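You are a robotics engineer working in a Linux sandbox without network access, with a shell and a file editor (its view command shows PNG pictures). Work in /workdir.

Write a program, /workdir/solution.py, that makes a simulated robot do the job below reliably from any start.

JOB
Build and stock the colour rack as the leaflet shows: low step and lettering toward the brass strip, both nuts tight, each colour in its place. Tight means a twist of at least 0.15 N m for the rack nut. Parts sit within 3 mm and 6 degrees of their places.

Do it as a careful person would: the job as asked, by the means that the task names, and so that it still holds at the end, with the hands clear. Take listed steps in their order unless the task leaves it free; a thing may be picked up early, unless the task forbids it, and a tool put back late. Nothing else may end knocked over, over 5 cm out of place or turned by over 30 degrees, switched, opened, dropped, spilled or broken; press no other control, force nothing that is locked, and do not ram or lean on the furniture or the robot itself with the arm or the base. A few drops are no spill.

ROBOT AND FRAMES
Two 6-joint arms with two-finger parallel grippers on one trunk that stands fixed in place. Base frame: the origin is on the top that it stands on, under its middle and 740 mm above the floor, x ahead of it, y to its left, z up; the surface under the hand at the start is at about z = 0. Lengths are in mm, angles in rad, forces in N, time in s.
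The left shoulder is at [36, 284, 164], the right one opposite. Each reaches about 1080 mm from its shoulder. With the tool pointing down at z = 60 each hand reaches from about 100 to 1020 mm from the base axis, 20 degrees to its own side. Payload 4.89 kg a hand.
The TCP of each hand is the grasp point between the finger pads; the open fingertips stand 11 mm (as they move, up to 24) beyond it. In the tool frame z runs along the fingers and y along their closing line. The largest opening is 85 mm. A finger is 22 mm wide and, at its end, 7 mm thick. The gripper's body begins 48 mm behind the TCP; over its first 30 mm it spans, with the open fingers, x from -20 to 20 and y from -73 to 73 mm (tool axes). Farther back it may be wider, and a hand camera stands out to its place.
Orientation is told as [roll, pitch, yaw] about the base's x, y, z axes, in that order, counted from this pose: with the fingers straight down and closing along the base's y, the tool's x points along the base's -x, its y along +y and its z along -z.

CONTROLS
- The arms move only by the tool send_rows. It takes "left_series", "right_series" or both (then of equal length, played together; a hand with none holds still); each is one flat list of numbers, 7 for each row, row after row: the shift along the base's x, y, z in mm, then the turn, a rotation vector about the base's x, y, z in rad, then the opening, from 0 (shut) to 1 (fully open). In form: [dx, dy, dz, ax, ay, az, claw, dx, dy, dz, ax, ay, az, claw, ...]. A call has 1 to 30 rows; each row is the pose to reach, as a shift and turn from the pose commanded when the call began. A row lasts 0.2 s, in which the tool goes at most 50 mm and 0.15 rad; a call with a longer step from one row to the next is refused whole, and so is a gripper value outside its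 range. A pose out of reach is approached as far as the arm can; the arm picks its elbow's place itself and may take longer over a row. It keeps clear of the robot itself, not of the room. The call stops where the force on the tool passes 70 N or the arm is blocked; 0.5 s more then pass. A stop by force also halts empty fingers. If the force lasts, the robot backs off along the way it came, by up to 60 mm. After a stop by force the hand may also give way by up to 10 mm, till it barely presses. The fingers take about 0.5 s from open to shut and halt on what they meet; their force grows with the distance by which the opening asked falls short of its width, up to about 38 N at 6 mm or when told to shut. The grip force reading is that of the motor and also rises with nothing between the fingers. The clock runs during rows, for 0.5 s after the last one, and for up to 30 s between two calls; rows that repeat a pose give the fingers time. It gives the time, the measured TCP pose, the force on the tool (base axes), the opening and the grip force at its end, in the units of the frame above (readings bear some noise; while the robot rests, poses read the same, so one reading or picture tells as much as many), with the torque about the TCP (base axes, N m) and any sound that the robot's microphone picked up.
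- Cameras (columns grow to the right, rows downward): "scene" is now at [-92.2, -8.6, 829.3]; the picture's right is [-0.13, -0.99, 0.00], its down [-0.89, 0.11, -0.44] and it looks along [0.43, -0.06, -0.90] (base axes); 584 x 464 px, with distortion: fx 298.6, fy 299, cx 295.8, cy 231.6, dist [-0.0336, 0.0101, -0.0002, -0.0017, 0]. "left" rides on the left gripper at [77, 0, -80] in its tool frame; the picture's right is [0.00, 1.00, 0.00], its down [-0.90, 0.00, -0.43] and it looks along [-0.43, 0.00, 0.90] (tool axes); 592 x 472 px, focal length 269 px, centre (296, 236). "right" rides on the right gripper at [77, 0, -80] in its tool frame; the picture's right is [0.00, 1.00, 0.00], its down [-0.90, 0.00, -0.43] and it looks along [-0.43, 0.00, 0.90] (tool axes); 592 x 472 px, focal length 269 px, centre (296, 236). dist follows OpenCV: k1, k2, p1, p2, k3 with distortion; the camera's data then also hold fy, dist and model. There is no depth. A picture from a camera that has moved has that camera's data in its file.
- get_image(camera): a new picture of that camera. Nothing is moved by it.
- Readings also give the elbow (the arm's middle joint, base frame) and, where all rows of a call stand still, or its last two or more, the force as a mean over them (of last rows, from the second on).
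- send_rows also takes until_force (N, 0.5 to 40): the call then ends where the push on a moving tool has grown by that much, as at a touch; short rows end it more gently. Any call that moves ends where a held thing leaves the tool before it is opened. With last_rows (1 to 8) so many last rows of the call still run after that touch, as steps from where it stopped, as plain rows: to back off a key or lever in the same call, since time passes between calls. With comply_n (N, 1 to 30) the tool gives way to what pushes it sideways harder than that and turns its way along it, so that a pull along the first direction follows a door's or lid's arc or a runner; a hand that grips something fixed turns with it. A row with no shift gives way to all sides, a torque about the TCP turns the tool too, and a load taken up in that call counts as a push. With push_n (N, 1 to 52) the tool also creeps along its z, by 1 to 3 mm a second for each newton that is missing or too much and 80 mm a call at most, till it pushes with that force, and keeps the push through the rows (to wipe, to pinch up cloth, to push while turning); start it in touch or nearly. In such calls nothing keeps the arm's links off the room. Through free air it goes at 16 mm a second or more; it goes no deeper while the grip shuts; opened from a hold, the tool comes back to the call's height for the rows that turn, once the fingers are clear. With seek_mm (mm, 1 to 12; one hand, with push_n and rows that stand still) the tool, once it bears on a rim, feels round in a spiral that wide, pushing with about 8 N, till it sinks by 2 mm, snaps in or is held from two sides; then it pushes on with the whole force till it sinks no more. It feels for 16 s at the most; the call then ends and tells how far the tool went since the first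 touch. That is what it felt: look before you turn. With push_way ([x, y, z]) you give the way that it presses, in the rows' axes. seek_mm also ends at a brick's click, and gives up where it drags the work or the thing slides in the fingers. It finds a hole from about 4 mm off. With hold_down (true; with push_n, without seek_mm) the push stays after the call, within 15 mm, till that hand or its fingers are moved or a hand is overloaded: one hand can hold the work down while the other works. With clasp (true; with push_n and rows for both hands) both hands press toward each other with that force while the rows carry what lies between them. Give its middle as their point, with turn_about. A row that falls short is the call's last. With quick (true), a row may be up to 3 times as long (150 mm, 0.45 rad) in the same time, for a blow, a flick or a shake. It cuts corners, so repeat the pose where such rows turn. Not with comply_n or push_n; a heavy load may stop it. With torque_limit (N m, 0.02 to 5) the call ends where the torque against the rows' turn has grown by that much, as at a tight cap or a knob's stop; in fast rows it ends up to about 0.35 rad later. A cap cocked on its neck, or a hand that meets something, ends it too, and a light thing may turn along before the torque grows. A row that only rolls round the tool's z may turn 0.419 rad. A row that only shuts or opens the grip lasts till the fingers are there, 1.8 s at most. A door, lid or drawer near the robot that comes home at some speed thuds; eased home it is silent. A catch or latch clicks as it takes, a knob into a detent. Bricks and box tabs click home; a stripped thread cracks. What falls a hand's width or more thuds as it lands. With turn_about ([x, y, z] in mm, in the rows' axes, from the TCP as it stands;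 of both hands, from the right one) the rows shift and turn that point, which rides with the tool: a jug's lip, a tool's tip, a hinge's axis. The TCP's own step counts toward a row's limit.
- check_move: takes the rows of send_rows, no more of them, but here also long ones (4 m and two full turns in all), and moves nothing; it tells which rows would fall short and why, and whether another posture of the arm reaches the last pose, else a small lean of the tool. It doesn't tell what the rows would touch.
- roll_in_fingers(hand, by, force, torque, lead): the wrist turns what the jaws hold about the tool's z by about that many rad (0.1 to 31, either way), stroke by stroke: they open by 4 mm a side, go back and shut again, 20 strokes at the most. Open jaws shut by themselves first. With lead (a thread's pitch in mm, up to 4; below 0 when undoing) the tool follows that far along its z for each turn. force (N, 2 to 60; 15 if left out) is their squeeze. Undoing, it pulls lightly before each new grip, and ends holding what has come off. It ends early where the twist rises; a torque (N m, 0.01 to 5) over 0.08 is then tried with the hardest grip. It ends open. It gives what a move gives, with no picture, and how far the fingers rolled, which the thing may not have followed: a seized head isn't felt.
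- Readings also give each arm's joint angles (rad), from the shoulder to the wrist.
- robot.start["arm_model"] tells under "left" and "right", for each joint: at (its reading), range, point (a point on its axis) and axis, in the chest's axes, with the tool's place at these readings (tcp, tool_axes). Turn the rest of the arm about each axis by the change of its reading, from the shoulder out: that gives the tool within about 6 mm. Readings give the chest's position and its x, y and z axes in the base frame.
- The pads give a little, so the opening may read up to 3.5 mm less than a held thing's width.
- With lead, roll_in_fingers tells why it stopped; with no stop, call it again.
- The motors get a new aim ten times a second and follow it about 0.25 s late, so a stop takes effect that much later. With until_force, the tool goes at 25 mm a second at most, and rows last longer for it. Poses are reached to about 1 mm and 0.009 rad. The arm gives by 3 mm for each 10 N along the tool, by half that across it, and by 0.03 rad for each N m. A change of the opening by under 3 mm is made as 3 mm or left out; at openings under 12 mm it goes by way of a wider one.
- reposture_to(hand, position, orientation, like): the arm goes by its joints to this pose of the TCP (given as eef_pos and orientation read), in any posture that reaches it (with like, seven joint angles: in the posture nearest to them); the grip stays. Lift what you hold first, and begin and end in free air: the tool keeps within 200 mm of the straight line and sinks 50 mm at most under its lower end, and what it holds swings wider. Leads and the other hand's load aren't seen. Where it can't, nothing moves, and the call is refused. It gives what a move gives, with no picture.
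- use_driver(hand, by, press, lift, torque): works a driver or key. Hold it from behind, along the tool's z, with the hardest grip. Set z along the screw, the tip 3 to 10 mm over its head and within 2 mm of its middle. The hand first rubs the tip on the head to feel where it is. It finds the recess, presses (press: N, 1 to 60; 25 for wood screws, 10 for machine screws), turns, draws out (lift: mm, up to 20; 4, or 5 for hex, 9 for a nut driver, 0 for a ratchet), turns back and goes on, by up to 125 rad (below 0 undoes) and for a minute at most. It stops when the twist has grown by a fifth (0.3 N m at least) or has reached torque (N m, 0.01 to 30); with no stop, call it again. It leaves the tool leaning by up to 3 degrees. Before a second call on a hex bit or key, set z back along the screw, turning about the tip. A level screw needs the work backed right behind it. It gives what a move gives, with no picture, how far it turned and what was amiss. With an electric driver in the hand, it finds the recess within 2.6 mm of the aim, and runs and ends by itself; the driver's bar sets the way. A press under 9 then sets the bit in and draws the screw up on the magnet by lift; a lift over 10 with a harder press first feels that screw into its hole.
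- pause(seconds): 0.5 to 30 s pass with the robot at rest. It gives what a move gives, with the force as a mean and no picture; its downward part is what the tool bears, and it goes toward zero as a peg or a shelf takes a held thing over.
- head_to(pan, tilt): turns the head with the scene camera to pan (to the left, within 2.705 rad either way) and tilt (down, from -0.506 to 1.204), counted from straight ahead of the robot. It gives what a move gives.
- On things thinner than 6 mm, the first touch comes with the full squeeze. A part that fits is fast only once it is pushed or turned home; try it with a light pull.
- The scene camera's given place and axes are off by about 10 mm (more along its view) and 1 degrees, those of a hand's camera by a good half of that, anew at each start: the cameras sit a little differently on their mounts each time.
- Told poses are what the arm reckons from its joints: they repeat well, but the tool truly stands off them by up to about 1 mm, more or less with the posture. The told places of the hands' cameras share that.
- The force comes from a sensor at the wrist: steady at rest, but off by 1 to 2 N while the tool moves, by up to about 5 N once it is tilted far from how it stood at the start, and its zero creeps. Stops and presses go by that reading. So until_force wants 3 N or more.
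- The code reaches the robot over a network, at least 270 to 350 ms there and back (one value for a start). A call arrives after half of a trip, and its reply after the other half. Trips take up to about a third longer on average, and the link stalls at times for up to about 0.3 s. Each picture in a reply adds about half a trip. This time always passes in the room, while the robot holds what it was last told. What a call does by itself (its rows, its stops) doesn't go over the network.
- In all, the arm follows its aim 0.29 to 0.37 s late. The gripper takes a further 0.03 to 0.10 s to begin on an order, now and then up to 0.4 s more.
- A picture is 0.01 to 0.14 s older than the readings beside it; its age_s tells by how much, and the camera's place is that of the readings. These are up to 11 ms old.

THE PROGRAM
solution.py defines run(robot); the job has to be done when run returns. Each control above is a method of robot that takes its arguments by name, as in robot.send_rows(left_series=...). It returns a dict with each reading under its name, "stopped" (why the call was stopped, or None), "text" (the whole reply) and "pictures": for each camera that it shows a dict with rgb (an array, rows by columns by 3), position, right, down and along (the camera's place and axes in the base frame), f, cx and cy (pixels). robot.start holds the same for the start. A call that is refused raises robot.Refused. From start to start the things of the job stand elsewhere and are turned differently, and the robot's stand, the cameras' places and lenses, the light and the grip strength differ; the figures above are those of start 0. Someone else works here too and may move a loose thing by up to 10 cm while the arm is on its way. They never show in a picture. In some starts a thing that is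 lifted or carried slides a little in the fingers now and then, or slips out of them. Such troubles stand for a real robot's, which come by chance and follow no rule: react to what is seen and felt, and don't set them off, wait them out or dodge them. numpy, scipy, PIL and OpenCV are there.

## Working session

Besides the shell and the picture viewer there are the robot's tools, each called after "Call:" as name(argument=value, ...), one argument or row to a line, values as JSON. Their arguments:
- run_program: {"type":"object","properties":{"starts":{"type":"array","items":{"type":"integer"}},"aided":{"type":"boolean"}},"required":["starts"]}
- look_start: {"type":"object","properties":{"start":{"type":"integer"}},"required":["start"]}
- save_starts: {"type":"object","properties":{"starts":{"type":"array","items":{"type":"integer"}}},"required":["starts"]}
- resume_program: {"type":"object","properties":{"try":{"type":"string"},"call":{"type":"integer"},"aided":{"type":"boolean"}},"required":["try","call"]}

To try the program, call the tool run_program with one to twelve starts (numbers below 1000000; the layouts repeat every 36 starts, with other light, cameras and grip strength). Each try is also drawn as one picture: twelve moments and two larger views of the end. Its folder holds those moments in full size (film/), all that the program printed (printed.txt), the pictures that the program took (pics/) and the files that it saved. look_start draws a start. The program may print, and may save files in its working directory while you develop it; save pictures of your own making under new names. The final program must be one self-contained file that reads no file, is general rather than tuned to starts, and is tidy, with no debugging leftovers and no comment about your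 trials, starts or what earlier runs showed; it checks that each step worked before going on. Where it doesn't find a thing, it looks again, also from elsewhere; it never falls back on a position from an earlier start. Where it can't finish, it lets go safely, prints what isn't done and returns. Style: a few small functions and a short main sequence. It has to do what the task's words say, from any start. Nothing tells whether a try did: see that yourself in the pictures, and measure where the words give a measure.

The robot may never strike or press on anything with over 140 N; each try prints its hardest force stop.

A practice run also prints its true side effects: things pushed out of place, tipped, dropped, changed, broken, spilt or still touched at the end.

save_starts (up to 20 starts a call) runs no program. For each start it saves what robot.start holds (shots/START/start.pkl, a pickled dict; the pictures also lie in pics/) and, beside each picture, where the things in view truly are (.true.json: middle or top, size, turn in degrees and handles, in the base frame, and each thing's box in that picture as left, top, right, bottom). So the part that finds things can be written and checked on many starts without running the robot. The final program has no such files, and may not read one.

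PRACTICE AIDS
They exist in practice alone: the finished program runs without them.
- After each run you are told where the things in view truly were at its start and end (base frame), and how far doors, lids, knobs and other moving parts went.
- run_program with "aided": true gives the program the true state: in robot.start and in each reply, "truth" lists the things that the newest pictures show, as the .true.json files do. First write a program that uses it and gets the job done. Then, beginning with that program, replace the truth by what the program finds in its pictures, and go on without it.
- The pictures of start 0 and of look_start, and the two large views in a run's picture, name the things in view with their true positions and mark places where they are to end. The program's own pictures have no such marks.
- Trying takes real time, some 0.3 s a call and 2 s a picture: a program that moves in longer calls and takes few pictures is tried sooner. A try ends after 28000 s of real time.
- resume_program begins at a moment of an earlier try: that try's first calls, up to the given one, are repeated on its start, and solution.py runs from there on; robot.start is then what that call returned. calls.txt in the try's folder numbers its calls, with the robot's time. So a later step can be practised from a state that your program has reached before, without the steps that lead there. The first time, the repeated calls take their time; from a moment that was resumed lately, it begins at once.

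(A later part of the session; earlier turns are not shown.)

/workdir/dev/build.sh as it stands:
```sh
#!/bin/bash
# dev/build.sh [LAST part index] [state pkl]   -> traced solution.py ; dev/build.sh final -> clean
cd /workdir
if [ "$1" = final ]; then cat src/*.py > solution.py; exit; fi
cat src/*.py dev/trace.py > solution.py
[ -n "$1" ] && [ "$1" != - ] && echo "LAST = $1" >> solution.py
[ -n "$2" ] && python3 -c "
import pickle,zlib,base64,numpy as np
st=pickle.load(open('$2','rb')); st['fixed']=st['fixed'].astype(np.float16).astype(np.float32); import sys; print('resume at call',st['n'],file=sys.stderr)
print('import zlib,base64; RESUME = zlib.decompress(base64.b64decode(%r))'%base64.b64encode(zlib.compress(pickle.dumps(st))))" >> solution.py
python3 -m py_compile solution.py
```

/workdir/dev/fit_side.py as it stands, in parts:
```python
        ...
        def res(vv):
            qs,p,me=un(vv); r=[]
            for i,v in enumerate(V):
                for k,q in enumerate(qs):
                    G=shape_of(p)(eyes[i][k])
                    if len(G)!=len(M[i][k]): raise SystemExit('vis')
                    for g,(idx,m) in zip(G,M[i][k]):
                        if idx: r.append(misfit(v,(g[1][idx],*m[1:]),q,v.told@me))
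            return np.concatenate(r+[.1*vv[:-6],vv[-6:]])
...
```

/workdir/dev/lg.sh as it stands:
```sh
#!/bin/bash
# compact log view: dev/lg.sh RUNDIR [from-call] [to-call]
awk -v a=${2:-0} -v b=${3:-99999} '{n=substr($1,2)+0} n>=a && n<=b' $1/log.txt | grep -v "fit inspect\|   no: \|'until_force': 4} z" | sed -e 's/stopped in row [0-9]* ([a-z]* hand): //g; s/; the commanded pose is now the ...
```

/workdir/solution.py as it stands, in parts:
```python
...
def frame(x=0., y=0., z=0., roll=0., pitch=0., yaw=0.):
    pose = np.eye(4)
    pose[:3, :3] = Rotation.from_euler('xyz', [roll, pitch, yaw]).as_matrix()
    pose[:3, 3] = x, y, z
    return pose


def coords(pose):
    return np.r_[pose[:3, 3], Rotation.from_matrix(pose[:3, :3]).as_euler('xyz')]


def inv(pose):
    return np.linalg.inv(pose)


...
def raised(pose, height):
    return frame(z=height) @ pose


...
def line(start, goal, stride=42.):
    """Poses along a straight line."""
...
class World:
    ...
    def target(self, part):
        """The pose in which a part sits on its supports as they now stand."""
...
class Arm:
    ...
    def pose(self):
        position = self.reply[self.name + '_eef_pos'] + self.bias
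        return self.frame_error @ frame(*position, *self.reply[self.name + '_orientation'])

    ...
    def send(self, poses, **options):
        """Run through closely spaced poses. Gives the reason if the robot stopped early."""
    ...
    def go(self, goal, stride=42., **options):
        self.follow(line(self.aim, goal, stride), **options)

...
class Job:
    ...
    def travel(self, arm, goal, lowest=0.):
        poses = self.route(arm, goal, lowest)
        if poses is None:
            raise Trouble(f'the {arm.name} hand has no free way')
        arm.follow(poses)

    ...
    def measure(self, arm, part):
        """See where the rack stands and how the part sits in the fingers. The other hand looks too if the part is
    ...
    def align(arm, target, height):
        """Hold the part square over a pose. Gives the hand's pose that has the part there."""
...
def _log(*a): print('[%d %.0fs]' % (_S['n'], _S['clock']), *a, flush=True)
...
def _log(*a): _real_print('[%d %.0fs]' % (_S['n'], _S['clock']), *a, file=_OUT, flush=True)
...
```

```bash
cd /workdir && grep -h "lower: short\|seek_mm" runs/025_start*/log.txt | sed -e 's/  */ /g; s/{.push_n.*-1\]}/SEEK/' | cut -c1-170 | head -120
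```

```text
[97 199s] lower: short -0.7 F [0.3, 0.1, 0.6]
[130 264s] lower: short -0.3 F [0.3, 1.1, 1.1]
[160 315s] lower: short 0.8 F [0.0, -0.7, 0.8]
[192 387s] lower: short 1.0 F [-0.3, -0.1, 1.3]
[244 467s] lower: short 1.0 F [-0.1, 0.1, 0.1]
[267 505s] lower: short 4.6 F [-0.4, 0.6, 0.7]
[295 721s] lower: short 4.6 F [0.5, -0.4, 1.0]
[331 965s] lower: short 0.9 F [-0.3, -0.8, 0.4]
[358 1026s] lower: short -0.6 F [0.3, -0.3, 0.9]
[379 1062s] lower: short -0.5 F [1.0, 0.1, 1.0]
[405 1124s] lower: short -0.6 F [-0.1, -0.9, 0.8]
[426 1162s] lower: short -0.8 F [-0.6, -0.7, 3.7]
[565 1317s] lower: short -1.6 F [1.0, 0.6, 1.1]
[623 1399s] lower: short 0.0 F [0.1, 0.0, 0.8]
[649 1459s] lower: short 3.2 F [1.0, -0.2, -0.3]
[650 1468s] send_rows SEEK z 115.5 F [-0.9, -0.8, 1.8] open 29.7 stopped in row 3 (left hand): it sank and bears again, or is held from two sides; the commanded pose is n
[767 1590s] lower: short -0.2 F [-0.2, 0.3, 0.3]
[795 1643s] lower: short -2.0 F [-0.2, -0.3, 1.3]
[828 1730s] lower: short 2.9 F [-0.3, 0.0, 0.1]
[861 1814s] lower: short -1.8 F [2.5, -0.4, 0.8]
[889 1875s] lower: short 3.4 F [2.4, -0.6, 0.4]
[890 1879s] send_rows SEEK z 78.5 F [0.5, 0.0, 1.8] open 29.7 stopped in row 3 (right hand): it sank and bears again, or is held from two sides; the commanded pose is now
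[101 204s] lower: short 0.4 F [0.6, -0.8, 1.1]
[138 274s] lower: short 0.5 F [0.0, -0.9, 0.7]
[164 320s] lower: short 1.2 F [0.5, -0.4, 0.2]
[247 419s] lower: short 1.2 F [-0.4, -0.3, 0.5]
[290 484s] lower: short 0.9 F [-0.8, 0.0, 0.4]
[313 522s] lower: short 2.8 F [-0.1, -0.1, 1.0]
[363 790s] lower: short 4.1 F [0.4, -0.6, 0.5]
[420 1069s] lower: short 17.3 F [-0.8, -1.4, 0.0]
[421 1072s] send_rows SEEK z 203.8 F [-0.1, -2.1, 0.0] open 4.0 stopped in row 3 (right hand): it sank and bears again, or is held from two sides; the commanded pose is n
[447 1123s] lower: short 12.6 F [-0.9, -1.3, 0.1]
[448 1128s] send_rows SEEK z 197.3 F [-0.5, -0.5, 1.4] open 4.0 stopped in row 3 (right hand): it sank and bears again, or is held from two sides; the commanded pose is n
[95 188s] lower: short -0.6 F [0.5, 0.8, 0.5]
[135 289s] lower: short -0.2 F [0.1, -0.8, 0.9]
[169 343s] lower: short 0.7 F [0.4, -0.3, 1.1]
[207 400s] lower: short 0.2 F [0.1, -0.2, 1.1]
[235 450s] lower: short 0.6 F [0.1, -0.1, 1.5]
[258 485s] lower: short 4.4 F [0.3, -0.1, 1.1]
[282 677s] lower: short 4.0 F [-0.1, 0.2, 1.1]
[316 903s] lower: short 0.7 F [0.3, 0.0, 1.6]
[339 946s] lower: short 0.1 F [0.1, 0.2, 1.6]
[360 982s] lower: short -0.6 F [0.0, 0.3, 1.2]
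[381 1017s] lower: short -0.5 F [0.5, 0.1, 1.0]
[402 1053s] lower: short -0.3 F [0.0, 0.1, 1.1]
[431 1111s] lower: short -1.4 F [0.1, 0.8, 1.6]
[452 1145s] lower: short -0.6 F [0.0, 0.2, 1.2]
[473 1181s] lower: short -1.1 F [0.1, 0.3, 1.2]
[494 1217s] lower: short -0.9 F [0.1, 0.5, 1.0]
[522 1274s] lower: short 3.1 F [0.3, 0.1, -0.1]
[523 1292s] send_rows SEEK z 75.7 F [-4.3, 2.1, 8.9] open 29.6 {'the right tool went since the first touch': [2.7, -2.1, 0.0]} the right tool went since the first touch: 
[556 1368s] lower: short 2.5 F [1.2, 0.5, -0.2]
[584 1416s] lower: short 1.9 F [1.8, 0.6, -0.3]
[612 1464s] lower: short 1.2 F [2.7, 0.4, -1.0]
[95 189s] lower: short -0.5 F [0.1, 0.1, 0.7]
[124 242s] lower: short 7.4 F [-0.1, 0.0, -0.5]
[125 249s] send_rows SEEK z 83.2 F [1.5, 0.4, 0.0] open 6.0 stopped in row 3 (left hand): it sank and bears again, or is held from two sides; the commanded pose is now th
[159 301s] lower: short 9.9 F [0.0, 0.1, -1.4]
[160 319s] send_rows SEEK z 61.7 F [0.7, 0.9, 6.7] open 44.0 {'the left tool went since the first touch': [-0.8, 0.3, -0.4]} the left tool went since the first touch: [-0
[228 407s] lower: short 0.5 F [-0.1, 0.1, -0.3]
[264 473s] lower: short 0.7 F [0.0, 0.2, 0.3]
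[287 508s] lower: short 3.1 F [0.2, -0.5, 0.6]
[315 717s] lower: short 5.5 F [-2.5, 0.0, 1.0]
[351 957s] lower: short 13.1 F [-0.4, 0.3, -1.8]
[352 963s] send_rows SEEK z 199.4 F [-0.6, -0.1, 0.9] open 4.0 stopped in row 3 (right hand): it sank and bears again, or is held from two sides; the commanded pose is no
[367 1004s] lower: short 12.2 F [-0.6, 1.2, 0.2]
[368 1016s] send_rows SEEK z 200.3 F [-0.4, 1.0, 0.1] open 4.0 stopped in row 3 (right hand): it sank and bears again, or is held from two sides; the commanded pose is no
[384 1058s] lower: short 10.7 F [0.2, 0.3, -1.7]
[385 1069s] send_rows SEEK z 200.0 F [0.6, 1.8, 0.5] open 4.0 stopped in row 3 (right hand): it sank and bears again, or is held from two sides; the commanded pose is now
[396 1090s] lower: short 2.3 F [0.2, 0.1, -0.1]
[431 1165s] lower: short 19.3 F [0.5, 0.1, -2.1]
[432 1173s] send_rows SEEK z 199.2 F [0.2, 1.9, -0.1] open 4.0 stopped in row 3 (right hand): it sank and bears again, or is held from two sides; the commanded pose is no
[447 1213s] lower: short 13.5 F [-0.2, 0.5, -1.0]
[448 1218s] send_rows SEEK z 193.1 F [-0.4, 0.9, 0.6] open 4.0 stopped in row 3 (right hand): it sank and bears again, or is held from two sides; the commanded pose is no
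[471 1256s] lower: short -0.5 F [-0.4, -0.4, 0.5]
[492 1288s] lower: short -1.1 F [-0.4, -0.3, 0.6]
[513 1321s] lower: short -0.8 F [-0.2, 0.0, 0.1]
[534 1357s] lower: short -0.4 F [-0.8, 0.2, 0.6]
[563 1412s] lower: short 8.6 F [-0.5, 0.2, 1.1]
[564 1430s] send_rows SEEK z 118.1 F [-3.1, -5.0, 10.0] open 30.0 {'the right tool went since the first touch': [-3.8, 2.1, -0.3]} the right tool went since the first tou
```

```bash
cd /workdir && grep -h "fit measure" runs/025_start*/log.txt | grep -v "plinth\|shelf right\|shelf left" | sed -e 's/  */ /g' | cut -c1-120 | head -90
```

```text
[93 191s] fit measure side right agree 0.92 [-0.93 -0. 0.23] [ 0. 8. -0.]
[124 253s] fit measure side right agree 0.87 [-0.29 0. -0.33] [ 0. 6. -0.]
[265 499s] fit measure nut right agree 1.00 [-0.44 -0.02 0. ] [0. 0. 0.]
[293 716s] fit measure nut left agree 0.98 [-0.67 0.01 0. ] [0. 0. 0.]
[327 955s] fit measure back board left agree 0.76 [-1.85 -0. 2.52] [0. 3. 0.]
[356 1021s] fit measure red bottle left agree 0.90 [-0.61 0.03 -0. ] [-0. 0. -0.]
[377 1057s] fit measure orange bottle left agree 1.00 [-0.37 0.06 -0. ] [0. 0. 0.]
[403 1119s] fit measure green bottle right agree 0.86 [-0.66 -0.16 -0. ] [ 0. 0. -0.]
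[424 1156s] fit measure blue bottle right agree 0.88 [ 0.47 -0.07 0. ] [-0. 0. 0.]
[555 1286s] fit measure black jar left agree 0.57 [ 0.27 -0.09 0.07] [ 0. 0. -0.]
[562 1311s] fit measure black jar right agree 0.58 [ 1.14 -0. -0.85] [ 0. -26. -0.]
[621 1394s] fit measure beige jar right agree 0.63 [ 0.06 -0.04 0.01] [-0. 0. -0.]
[647 1454s] fit measure purple jar left agree 1.00 [ 0.03 -0.1 0.02] [-0. 0. -0.]
[765 1585s] fit measure yellow jar right agree 0.68 [0.12 0. 0.03] [-0. 0. -0.]
[786 1619s] fit measure gold pot right agree 0.48 [-0.56 0. 0. ] [0. 0. 0.]
[793 1639s] fit measure gold pot left agree 0.94 [ 0.75 0. -2.18] [ 0. -15. 0.]
[819 1704s] fit measure pink pot left agree 0.52 [-0.18 0.02 0. ] [ 0. 0. -0.]
[826 1726s] fit measure pink pot right agree 1.00 [ 0.78 0. -1.83] [ 0. -8. -0.]
[852 1786s] fit measure silver pot right agree 0.59 [ 0.76 -0.04 0. ] [0. 0. 0.]
[859 1809s] fit measure silver pot left agree 1.00 [ 1.8 0. -1.75] [ 0. -0. 0.]
[880 1847s] fit measure teal pot right agree 0.58 [-0.65 -0. -0.17] [-0. 0. -0.]
[887 1871s] fit measure teal pot left agree 0.72 [ 0.96 0. -2.38] [ 0. 22. 0.]
[93 191s] fit measure side right agree 0.94 [ 0.12 -0. 0.94] [-0. 5. -0.]
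[128 258s] fit measure side right agree 0.91 [-0.18 0. 0.24] [-0. 7. 0.]
[311 516s] fit measure nut right agree 1.00 [ 0.38 -0.06 0. ] [ 0. 0. -0.]
[361 784s] fit measure nut left agree 1.00 [ 0.44 0.02 -0. ] [ 0. 0. -0.]
[412 1055s] fit measure back board left agree 0.72 [5.63 0. 1.72] [ 0. 2. -0.]
[438 1108s] fit measure back board left agree 0.74 [-4.43 0. -4.38] [ 0. 41. -0.]
[93 183s] fit measure side right agree 0.95 [-0.66 -0. 0.79] [0. 5. 0.]
[129 279s] fit measure side left agree 0.92 [-0.03 0. 0.32] [0. 5. 0.]
[256 480s] fit measure nut right agree 1.00 [-0.12 0. 0. ] [0. 0. 0.]
[280 672s] fit measure nut right agree 1.00 [ 0.5 0.01 -0. ] [0. 0. 0.]
[312 893s] fit measure back board left agree 0.82 [0.44 0. 1.33] [-0. 2. 0.]
[337 942s] fit measure red bottle right agree 0.98 [-0.53 0.08 0. ] [ 0. 0. -0.]
[358 978s] fit measure orange bottle right agree 0.96 [0.03 0.13 0. ] [-0. 0. 0.]
[379 1013s] fit measure green bottle right agree 1.00 [-0.67 -0. 0. ] [0. 0. 0.]
[400 1048s] fit measure blue bottle right agree 0.90 [-0.44 0.11 -0. ] [0. 0. 0.]
[421 1081s] fit measure black jar right agree 0.53 [-0.47 -0.08 0. ] [ 0. 0. -0.]
[428 1105s] fit measure black jar left agree 0.68 [ 1.49 0. -0.96] [ 0. -26. -0.]
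[450 1140s] fit measure beige jar right agree 0.68 [ 0.25 -0.1 0. ] [-0. 0. -0.]
[471 1176s] fit measure purple jar right agree 1.00 [-0.02 -0.05 0. ] [-0. 0. -0.]
[492 1213s] fit measure yellow jar right agree 0.76 [0.71 0.05 0. ] [ 0. 0. -0.]
[513 1247s] fit measure gold pot right agree 0.47 [-0.57 0.01 -0. ] [ 0. 0. -0.]
[520 1270s] fit measure gold pot left agree 1.00 [ 0.96 -0. -2.05] [ 0. -17. -0.]
[547 1345s] fit measure pink pot left agree 0.39 [-0.6 -0.07 0. ] [-0. 0. 0.]
[554 1364s] fit measure pink pot right agree 1.00 [ 0.54 0. -1.78] [ -0. -10. 0.]
[575 1394s] fit measure silver pot left agree 0.55 [ 0.28 0.01 -0. ] [-0. 0. 0.]
[582 1412s] fit measure silver pot right agree 1.00 [ 1.26 -0. -1.83] [-0. 4. -0.]
[603 1442s] fit measure teal pot left agree 0.55 [-0.01 -0.01 -0. ] [0. 0. 0.]
[610 1460s] fit measure teal pot right agree 1.00 [ 1.07 0. -1.99] [ 0. -1. 0.]
[93 184s] fit measure side right agree 0.92 [ 0.09 -0. 0.21] [ 0. -0. 0.]
[122 238s] fit measure side right agree 0.92 [-0.45 0. -0.62] [-0. 3. 0.]
[285 502s] fit measure nut right agree 1.00 [ 0.28 -0.06 0. ] [ 0. 0. -0.]
[313 712s] fit measure nut left agree 1.00 [-0.61 0.03 0. ] [-0. 0. 0.]
[347 949s] fit measure back board left agree 0.89 [ 1.57 -0. 1.41] [ 0. 2. -0.]
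[363 995s] fit measure back board left agree 0.91 [-1.54 0. 0.09] [ 0. 15. -0.]
[379 1048s] fit measure back board left agree 0.84 [ 1.39 -0. -0.04] [ -0. -10. 0.]
[425 1155s] fit measure back board left agree 0.90 [-0.09 0. 1.94] [-0. 0. -0.]
[443 1205s] fit measure back board left agree 0.77 [-1.34 -0. 0.61] [0. 2. 0.]
[469 1251s] fit measure red bottle right agree 0.94 [-0.84 -0.14 -0. ] [0. 0. 0.]
[490 1283s] fit measure orange bottle right agree 0.98 [-0.52 -0.05 -0. ] [0. 0. 0.]
[511 1316s] fit measure green bottle right agree 0.96 [-0.59 -0.2 0. ] [-0. 0. 0.]
[532 1352s] fit measure blue bottle right agree 0.96 [-0.39 -0.09 0. ] [0. 0. 0.]
[553 1387s] fit measure black jar right agree 0.45 [-2.1 -0.05 -0. ] [-0. 0. -0.]
[560 1408s] fit measure black jar left agree 0.50 [-8.42 -0. 4.22] [-0. 62. -0.]
[568 1433s] fit measure black jar right agree 0.30 [-0.11 0.03 -0.01] [0. 0. 0.]
[575 1454s] fit measure black jar left agree 0.38 [-10.04 0. 6.84] [ 0. 54. 0.]
```

```bash
cd /workdir && W=170 dev/lg.sh runs/025_start7 321 460 | head -70
cat > dev/scan_board.py <<'EOF'


# ---- dev: scan the window in which the board goes in
def _insert(j, arm, part, turn):
    height = 50
    j.travel(arm, raised(j.world.target(part) @ frame(yaw=turn) @ inv(arm.grip), height))
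    j.measure(arm, part)
    T = j.world.target(part)
    _log('sides', [coords(inv(j.world.plinth.pose @ s.place) @ s.pose) * [1, 1, 1, 100, 100, 100] for s in j.world.sides])
    goal = j.align(arm, T @ frame(yaw=turn), height)
    R = j.world.plinth.pose[:3, :3]
    def peck(dx, dy, top, bottom):
        g = frame(*R @ (dx, dy, 0)) @ goal
        arm.go(raised(g, top + 2)); arm.go(raised(g, top))
        st = arm.send(line(raised(g, top), raised(g, bottom), 1.1), until_force=3)
        at = R.T @ (arm.pose[:3, 3] - goal[:3, 3])
        _log('PECK', dx, dy, 'at', at, 'STOP' if st else 'free', arm.reply[arm.name + '_wrist_force'], arm.reply[arm.name + '_moment'])
        arm.go(raised(arm.aim, top + 2 - at[2]), 6.)
        return st
    free = [dx for dx in (0, .5, -.5, 1, -1) if not peck(dx, 0, 33, 14.5)]
    dx = float(np.mean(free)) if free else 0
    for dy in (0, .5, -.5, 1, -1, 1.5, -1.5, 2, -2): peck(dx, dy, 15, 8)
    arm.go(raised(goal, height), 10.)
    j.measure(arm, part)
    raise SystemExit
Job.insert = _insert
EOF
dev/build.sh 7 runs/025_start7/state07.pkl; cat dev/scan_board.py >> solution.py; sed -i 's/    raise SystemExit/    raise KeyError("end")/' solution.py
```

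```text
[321 875s] fit fit_rack plinth left agree 0.70 [ 0.21 0.56 -0.19] [ 0. 0. -0.]
[321 875s] seated [-0.35 -0.71 0. 0. 0. -0. ]
[321 875s] ==== part 7 back board
[329 904s] plan right hand [ 596.34 -348.87 123.58 -0.03 0. 1.23] w 4 x 0 turn 0.00
[330 904s] fit back board right agree 0.87 [-1.84 -3.58 -0. ] [-11. 0. 2.]
[332 906s] fit back board right agree 0.75 [-0.18 -0.06 0. ] [-2. 0. -2.]
[335 912s] picked, opening 4.0 F [0.5, 0.0, -0.1]
[340 921s] fit fit_rack plinth right agree 0.82 [-0.24 -0. 0.69] [0. 0. 0.]
[347 949s] off course left [ 1.21 -2.29 0.24] F [0.3, -0.6, 0.5] bias [-0.34 -0.36 0.14]
[347 949s] fit measure back board left agree 0.89 [ 1.57 -0. 1.41] [ 0. 2. -0.]
[351 957s] lower: short 13.1 F [-0.4, 0.3, -1.8]
[352 963s] send_rows SEEK z 199.4 F [-0.6, -0.1, 0.9] open 4.0 it sank and bears again, or is held from two sides {'the right tool went since the first touch': [-0.1, -5.
[356 967s] fit fit_rack plinth right agree 0.83 [-0.03 -0.31 -0.12] [0. 0. 0.]
[359 981s] off course left [ 1.83 0.76 -0.35] F [-0.1, -0.1, -0.4] bias [-0.34 -0.36 0.14]
[363 995s] off course left [-0.11 -1.99 0.69] F [0.7, -0.8, 0.5] bias [-0.96 -0.66 0.39]
[363 995s] fit measure back board left agree 0.91 [-1.54 0. 0.09] [ 0. 15. -0.]
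[367 1004s] lower: short 12.2 F [-0.6, 1.2, 0.2]
[368 1016s] send_rows SEEK z 200.3 F [-0.4, 1.0, 0.1] open 4.0 it sank and bears again, or is held from two sides {'the right tool went since the first touch': [0.1, 2.7,
[372 1020s] fit fit_rack plinth right agree 0.82 [-0.08 0.07 0.01] [ 0. 0. -1.]
[379 1048s] fit measure back board left agree 0.84 [ 1.39 -0. -0.04] [ -0. -10. 0.]
[384 1058s] lower: short 10.7 F [0.2, 0.3, -1.7]
[385 1069s] send_rows SEEK z 200.0 F [0.6, 1.8, 0.5] open 4.0 it sank and bears again, or is held from two sides {'the right tool went since the first touch': [-0.9, 2.0,
[386 1071s] !! insert it does not go in
[396 1090s] lower: short 2.3 F [0.2, 0.1, -0.1]
[404 1102s] find back board True [ 598.81 -347.41 5. 0.06 0. -1.91]
[407 1110s] plan right hand [ 592.05 -345.02 123.43 0.06 0. -1.91] w 4 x 0 turn 0.00
[408 1110s] fit back board right agree 0.83 [ 0.33 -4.51 0. ] [-34. 0. -1.]
[410 1112s] fit back board right agree 0.77 [-0.42 -2. -0. ] [-15. 0. 1.]
[413 1118s] picked, opening 4.0 F [-0.9, 0.9, 0.0]
[418 1127s] fit fit_rack plinth right agree 0.83 [ 0.26 -0.44 0.32] [ 0. 0. -1.]
[421 1141s] off course left [2.42 0.86 0.3 ] F [-0.4, -0.4, -1.0] bias [-0.89 -0.59 0.17]
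[425 1155s] fit measure back board left agree 0.90 [-0.09 0. 1.94] [-0. 0. -0.]
[431 1165s] lower: short 19.3 F [0.5, 0.1, -2.1]
[432 1173s] send_rows SEEK z 199.2 F [0.2, 1.9, -0.1] open 4.0 it sank and bears again, or is held from two sides {'the right tool went since the first touch': [-0.3, -6.
[436 1177s] fit fit_rack plinth right agree 0.84 [-0.16 0.35 0.07] [ 0. 0. -1.]
[439 1191s] off course left [ 2.4 0.54 -0.73] F [0.3, 0.6, -0.7] bias [-0.79 -0.79 0.35]
[443 1205s] off course left [ 0.57 -1.97 0.71] F [0.3, 0.3, -0.1] bias [-0.98 -0.53 0.31]
[443 1205s] fit measure back board left agree 0.77 [-1.34 -0. 0.61] [0. 2. 0.]
[447 1213s] lower: short 13.5 F [-0.2, 0.5, -1.0]
[448 1218s] send_rows SEEK z 193.1 F [-0.4, 0.9, 0.6] open 4.0 it sank and bears again, or is held from two sides {'the right tool went since the first touch': [-0.2, -0.
[449 1219s] off course right [0.1 0. 2. ] F [-1.3, -0.3, 4.8] bias [ 0.34 -0.41 0.5 ]
[454 1227s] fit fit_rack plinth right agree 0.87 [-0.18 0.16 0.18] [0. 0. 3.]
[454 1227s] seated [ 1.15 0.98 0. 0. 0. -0.7 ]
[454 1227s] ==== part 8 red bottle
[457 1235s] plan right hand [380.93 289.72 66.65 0. 0. 0. ] w 17.5 x 0 turn 0.00
[458 1235s] fit red bottle right agree 0.95 [0.55 1.22 0. ] [0. 0. 0.]
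[460 1237s] fit red bottle right agree 0.89 [-0.25 0.06 0. ] [0. 0. 0.]resume at call 321
```

Call:
resume_program(
  try="025_start7",
  call=321,
)

```text
start 7: the program crashed; ended at 1071 s after 93 calls; force stops 0; side effects: cr sign is still touched; picture: runs/031_start7/film.png
truly, at the start (base frame, mm): marble plinth middle [401.0, -70.0, 9.0], turned -90.0 degrees; stepped side middle [339.0, 181.0, 62.0], turned -90.0 degrees; stepped side middle [339.0, 129.0, 62.0], turned -90.0 degrees; rack shelf middle [262.0, -256.0, 6.0], turned 5.0 degrees; rack shelf middle [276.0, -344.0, 6.0], turned 6.0 degrees; rack shelf middle [287.0, -491.0, 6.0], turned -167.0 degrees; back board middle [595.0, -348.0, 69.0], turned -109.0 degrees; gold glitter pot middle [246.0, -116.0, 13.0], turned -108.0 degrees; pink glitter pot middle [266.0, 2.0, 13.0], turned -151.0 degrees; silver glitter pot middle [144.0, 182.0, 13.0], turned 121.0 degrees; teal glitter pot middle [212.0, 1.0, 13.0], turned 16.0 degrees; black powder jar middle [175.0, 249.0, 21.0], turned -95.0 degrees; beige powder jar middle [292.0, 368.0, 21.0], turned -43.0 degrees; purple powder jar middle [503.0, 173.0, 21.0], turned -70.0 degrees; yellow powder jar middle [103.0, 295.0, 21.0], turned 89.0 degrees; red lacquer bottle middle [380.0, 291.0, 34.0], turned 168.0 degrees
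truly, at the end (base frame, mm): marble plinth middle [401.0, -70.0, 9.0], turned -90.0 degrees; stepped side middle [404.0, 44.0, 64.0], turned -90.0 degrees; stepped side middle [404.0, -183.0, 64.0], turned -90.0 degrees; rack shelf middle [347.0, -70.0, 44.0], turned -90.0 degrees; rack shelf middle [395.0, -70.0, 72.0], turned -90.0 degrees; rack shelf middle [441.0, -70.0, 99.0], turned -90.0 degrees; back board middle [475.0, -70.0, 188.0], turned -90.0 degrees; gold glitter pot middle [246.0, -116.0, 13.0], turned -108.0 degrees; pink glitter pot middle [266.0, 2.0, 13.0], turned -151.0 degrees; silver glitter pot middle [144.0, 182.0, 13.0], turned 121.0 degrees; teal glitter pot middle [212.0, 1.0, 13.0], turned 16.0 degrees; black powder jar middle [175.0, 249.0, 21.0], turned -95.0 degrees; beige powder jar middle [292.0, 368.0, 21.0], turned -43.0 degrees; purple powder jar middle [503.0, 173.0, 21.0], turned -70.0 degrees; yellow powder jar middle [103.0, 295.0, 21.0], turned 89.0 degrees; red lacquer bottle middle [380.0, 291.0, 34.0], turned 168.0 degrees
Traceback (most recent call last):
  File "solution.py", line 1345, in run
    _run(robot)
    ~~~~^^^^^^^
  File "solution.py", line 1245, in run
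    job.install(part)
    ~~~~~~~~~~~^^^^^^
  File "solution.py", line 1343, in install
    return inst(j, part)
  File "solution.py", line 1280, in g
    try: r = f(self, *a, **k)
             ~^^^^^^^^^^^^^^^
  File "solution.py", line 1231, in install
    self.insert(arm, part, turn)
    ~~~~~~~~~~~^^^^^^^^^^^^^^^^^
  File "solution.py", line 1372, in _insert
    raise KeyError("end")
KeyError: 'end'
```

```bash
cd /workdir && W=200 dev/lg.sh runs/031_start7 321 | grep -v "until_force': 3"; ls runs/031_start7
```

```text
[321 0s] ==== part 7 back board
[329 904s] plan right hand [ 596.34 -348.87 123.58 -0.03 0. 1.23] w 4 x 0 turn 0.00
[330 904s] fit back board right agree 0.85 [-3.4 -3.87 -0. ] [-12. 0. 0.]
[332 906s] fit back board right agree 0.83 [-1. -0.24 0. ] [-4. 0. 1.]
[335 912s] picked, opening 4.0 F [-0.3, -1.1, 0.2]
[340 920s] fit fit_rack plinth right agree 0.82 [-0.36 -0.29 0.71] [0. 0. 0.]
[343 935s] off course left [2.02 0.81 0.65] F [0.0, -0.8, -1.1] bias [-0.65 -0.75 -0.09]
[347 949s] fit measure back board left agree 0.94 [2.9 0. 1.19] [-0. 3. 0.]
[347 949s] sides [array([ 0.39, -0.65, 0. , 0. , 0. , 0.33]), array([-0.35, -0.6 , 0. , 0. , 0. , -0.16])]
[352 956s] PECK 0 0 at [ 0.21 -0.5 29.77] STOP [-0.7, 0.3, -1.7] [-0.06, -0.09, -0.01]
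[356 964s] PECK 0.5 0 at [ 0.21 0.2 18.77] STOP [-1.1, 0.3, -2.6] [-0.06, 0.0, 0.03]
[360 973s] PECK -0.5 0 at [-0.49 -0.69 14.67] free [0.1, -0.7, -1.9] [0.09, 0.03, 0.0]
[364 979s] PECK 1 0 at [ 1.01 -0.3 29.87] STOP [0.2, -0.1, -0.8] [0.0, 0.06, -0.01]
[368 987s] PECK -1 0 at [-0.69 0.01 14.67] free [0.1, -0.6, -1.6] [0.09, -0.01, 0.0]
[372 994s] PECK -0.75 0 at [-0.48 0.61 13.07] STOP [-0.5, -0.7, 0.8] [0.13, -0.06, 0.0]
[376 1000s] PECK -0.75 0.5 at [-0.88 0.71 13.17] STOP [0.2, -0.3, 0.3] [0.03, 0.02, -0.01]
[380 1005s] PECK -0.75 -0.5 at [-0.49 -0.79 12.97] STOP [-0.1, -0.1, -2.6] [0.03, -0.09, 0.11]
[384 1011s] PECK -0.75 1 at [-0.78 0.91 13.27] STOP [-0.2, -0.7, -0.4] [-0.05, -0.03, -0.04]
[388 1017s] PECK -0.75 -1 at [-0.29 -0.69 12.87] STOP [0.7, -0.4, -1.6] [0.02, -0.09, 0.05]
[392 1022s] PECK -0.75 1.5 at [-0.68 1.81 13.47] STOP [0.1, 0.4, 0.5] [-0.18, -0.08, 0.03]
[396 1028s] PECK -0.75 -1.5 at [-0.69 -1.69 13.07] STOP [0.7, 0.4, -0.2] [-0.05, 0.09, -0.01]
[400 1034s] PECK -0.75 2 at [-0.57 2.71 13.27] STOP [-0.6, 0.4, -0.8] [0.03, -0.16, 0.09]
[404 1039s] PECK -0.75 -2 at [-0.59 -1.69 13.17] STOP [0.3, 0.9, -0.5] [-0.05, 0.08, -0.04]
[407 1042s] fit fit_rack plinth right agree 0.82 [0.04 0.03 0.05] [ 0. 0. -0.]
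[414 1071s] off course left [ 1.07 -1.91 -0.3 ] F [0.4, -0.2, 0.4] bias [-0.68 -0.58 0. ]
[414 1071s] fit measure back board left agree 0.92 [0.32 0. 0.48] [ 0. 1. -0.]
calls.txt
f0330_fit_loose_board.jpg
f0332_fit_loose_board.jpg
f0340_fit_rack_plinth.jpg
f0347_measure_board.jpg
f0407_fit_rack_plinth.jpg
f0414_measure_board.jpg
film
film.png
log.txt
pics
printed.txt
solution.py
state07.pkl
```

```bash
cd /workdir && awk '{n=substr($1,2)+0} n>=454' runs/025_start2/log.txt | sed -e 's/  */ /g' | cut -c1-210 | awk '/no:/{c++; if(c>3) next} !/no:/{c=0} {print}' | head -70; grep -h "no:" runs/025_start*/log.txt | sed -e 's/^[^n]*no: //; s/[0-9.-]\+/N/g' | sort | uniq -c | sort -rn | head
```

```text
[454 1139s] fit fit_rack plinth right agree 0.99 [ 0.09 -0.09 -0.5 ] [ 0. 0. -2.]
[454 1139s] fit inspect back board right agree 0.89 [0.16 0. 1.05] [-16. -1. -6.]
[454 1139s] fit inspect side right agree 0.72 [ 0.26 -0.15 0. ] [0. 0. 2.]
[454 1139s] fit inspect side right agree 0.81 [0.18 0.09 0. ] [ 0. 0. -1.]
[454 1139s] fit inspect shelf right agree 0.99 [ 0.14 -0.02 0. ] [0. 0. 1.]
[454 1139s] fit inspect shelf right agree 0.98 [-0.1 -0.02 0. ] [0. 0. 2.]
[454 1139s] fit inspect shelf right agree 1.00 [-0.12 0.35 0. ] [0. 0. 3.]
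[454 1139s] fit inspect back board right agree 0.56 [-0.17 1.62 0. ] [0. 0. 1.]
[454 1139s] seated [ 0.01 1.51 0. 0. 0. -0.24]
[454 1139s] ==== part 8 red bottle
[455 1139s] no: right hand would fall short: row 6, 7, 8 (row 6: the arm would meet the other arm; short by 29.0 mm and 0.017 
[456 1139s] no: right hand would fall short: row 7, 8 (row 7: the arm would meet the other arm; short by 108.0 mm and 0.0 rad;
[457 1139s] no: right hand would fall short: row 5, 6, 7 (row 5: the arm would meet the other arm; short by 35.0 mm and 0.035 
[496 1163s] plan right hand [165.85 357.49 68.28 0. -0.65 2.36] w 17.5 x -11 turn 0.00
[497 1163s] fit fit_loose red bottle right agree 1.00 [-1.6 0.51 0. ] [0. 0. 0.]
[499 1165s] fit fit_loose red bottle right agree 1.00 [0.45 0.2 0. ] [0. 0. 0.]
[501 1169s] send_rows {'until_force': 6} z 89.4 F [0.5, -0.4, 1.4] open 28.4 {'right hand out of reach, approached as far as the arm can': "row 3 (row 3: the arm would meet the robot's body; short by 4.0 mm and
[501 1169s] !! pick the right hand did not arrive: out of reach
[509 1181s] find red bottle True [158.76 364.32 0. 0. 0. 0. ]
[510 1181s] no: right hand would fall short: row 1, 2, 3, 5, 6, 7, 8 (row 1: the arm would meet the other arm; short by 11.0 m
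[511 1181s] no: right hand would fall short: row 1, 2, 3, 8, 9 (row 1: the arm would meet the other arm; short by 8.0 mm and 0
[512 1181s] no: right hand would fall short: row 1, 2, 3, 4, 5, 6, 7 (row 1: the arm would meet the other arm; short by 14.0 m
[554 1181s] !! travel the right hand has no free way
[560 1210s] find red bottle True [158.83 364.02 0. 0. 0. 0. ]
[561 1210s] no: right hand would fall short: row 1, 2, 3, 4, 5, 6, 7, 8 (row 1: the arm would meet the other arm; short by 10.
[562 1210s] no: right hand would fall short: row 1, 2, 3, 8, 9 (row 1: the arm would meet the other arm; short by 8.0 mm and 0
[563 1210s] no: right hand would fall short: row 1, 2, 3, 4, 5, 6, 7 (row 1: the arm would meet the other arm; short by 14.0 m
[605 1210s] !! travel the right hand has no free way
[611 1238s] find red bottle True [158.88 363.79 0. 0. 0. 0. ]
[612 1238s] no: right hand would fall short: row 1, 2, 3, 5, 6, 7, 8 (row 1: the arm would meet the other arm; short by 9.0 mm
[613 1238s] no: right hand would fall short: row 1, 2, 3, 8, 9 (row 1: the arm would meet the other arm; short by 7.0 mm and 0
[614 1238s] no: right hand would fall short: row 1, 2, 3, 4, 5, 6, 7 (row 1: the arm would meet the other arm; short by 12.0 m
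[656 1238s] !! travel the right hand has no free way
[662 1267s] find red bottle True [158.92 364.19 0. 0. 0. 0. ]
[663 1267s] no: right hand would fall short: row 1, 2, 3, 4, 5, 6, 7, 8 (row 1: the arm would meet the other arm; short by 9.0
[664 1267s] no: right hand would fall short: row 1, 2, 3, 8, 9 (row 1: the arm would meet the other arm; short by 7.0 mm and 0
[665 1267s] no: right hand would fall short: row 1, 2, 3, 4, 5, 6, 7 (row 1: the arm would meet the other arm; short by 12.0 m
[707 1267s] !! travel the right hand has no free way
[707 1267s] !! install the red bottle is not in the rack: the right hand has no free way
     98 right hand would fall short: row N, N, N, N, N, N (row N: the arm would meet the other arm; short by N
     44 right hand would fall short: row N (row N: the arm would meet the robot's body; short by N mm and N rad; 
     41 right hand would fall short: row N, N (row N: the arm would meet the other arm; short by N mm and N rad; 
     31 right hand would fall short: row N, N, N (row N: the arm would meet the other arm; short by N mm and N 
     27 right hand would fall short: row N, N, N, N, N (row N: the arm would meet the other arm; short by N mm and N
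     18 right hand would fall short: row N, N, N, N, N, N, N (row N: the arm would meet the other arm; short by N m
     18 right hand would fall short: row N, N, N, N (row N: the arm would meet the other arm; short by N mm an
     16 right hand would fall short: row N, N, N, N, N, N, N, N (row N: the arm would meet the other arm; short by N
     14 right hand would fall short: row N, N, N, N, N, N, N (row N: the arm would meet the other arm; short by N mm
     14 left hand would fall short: row N, N, N, N, N, N, N (row N: the arm would meet the other arm; short by
```

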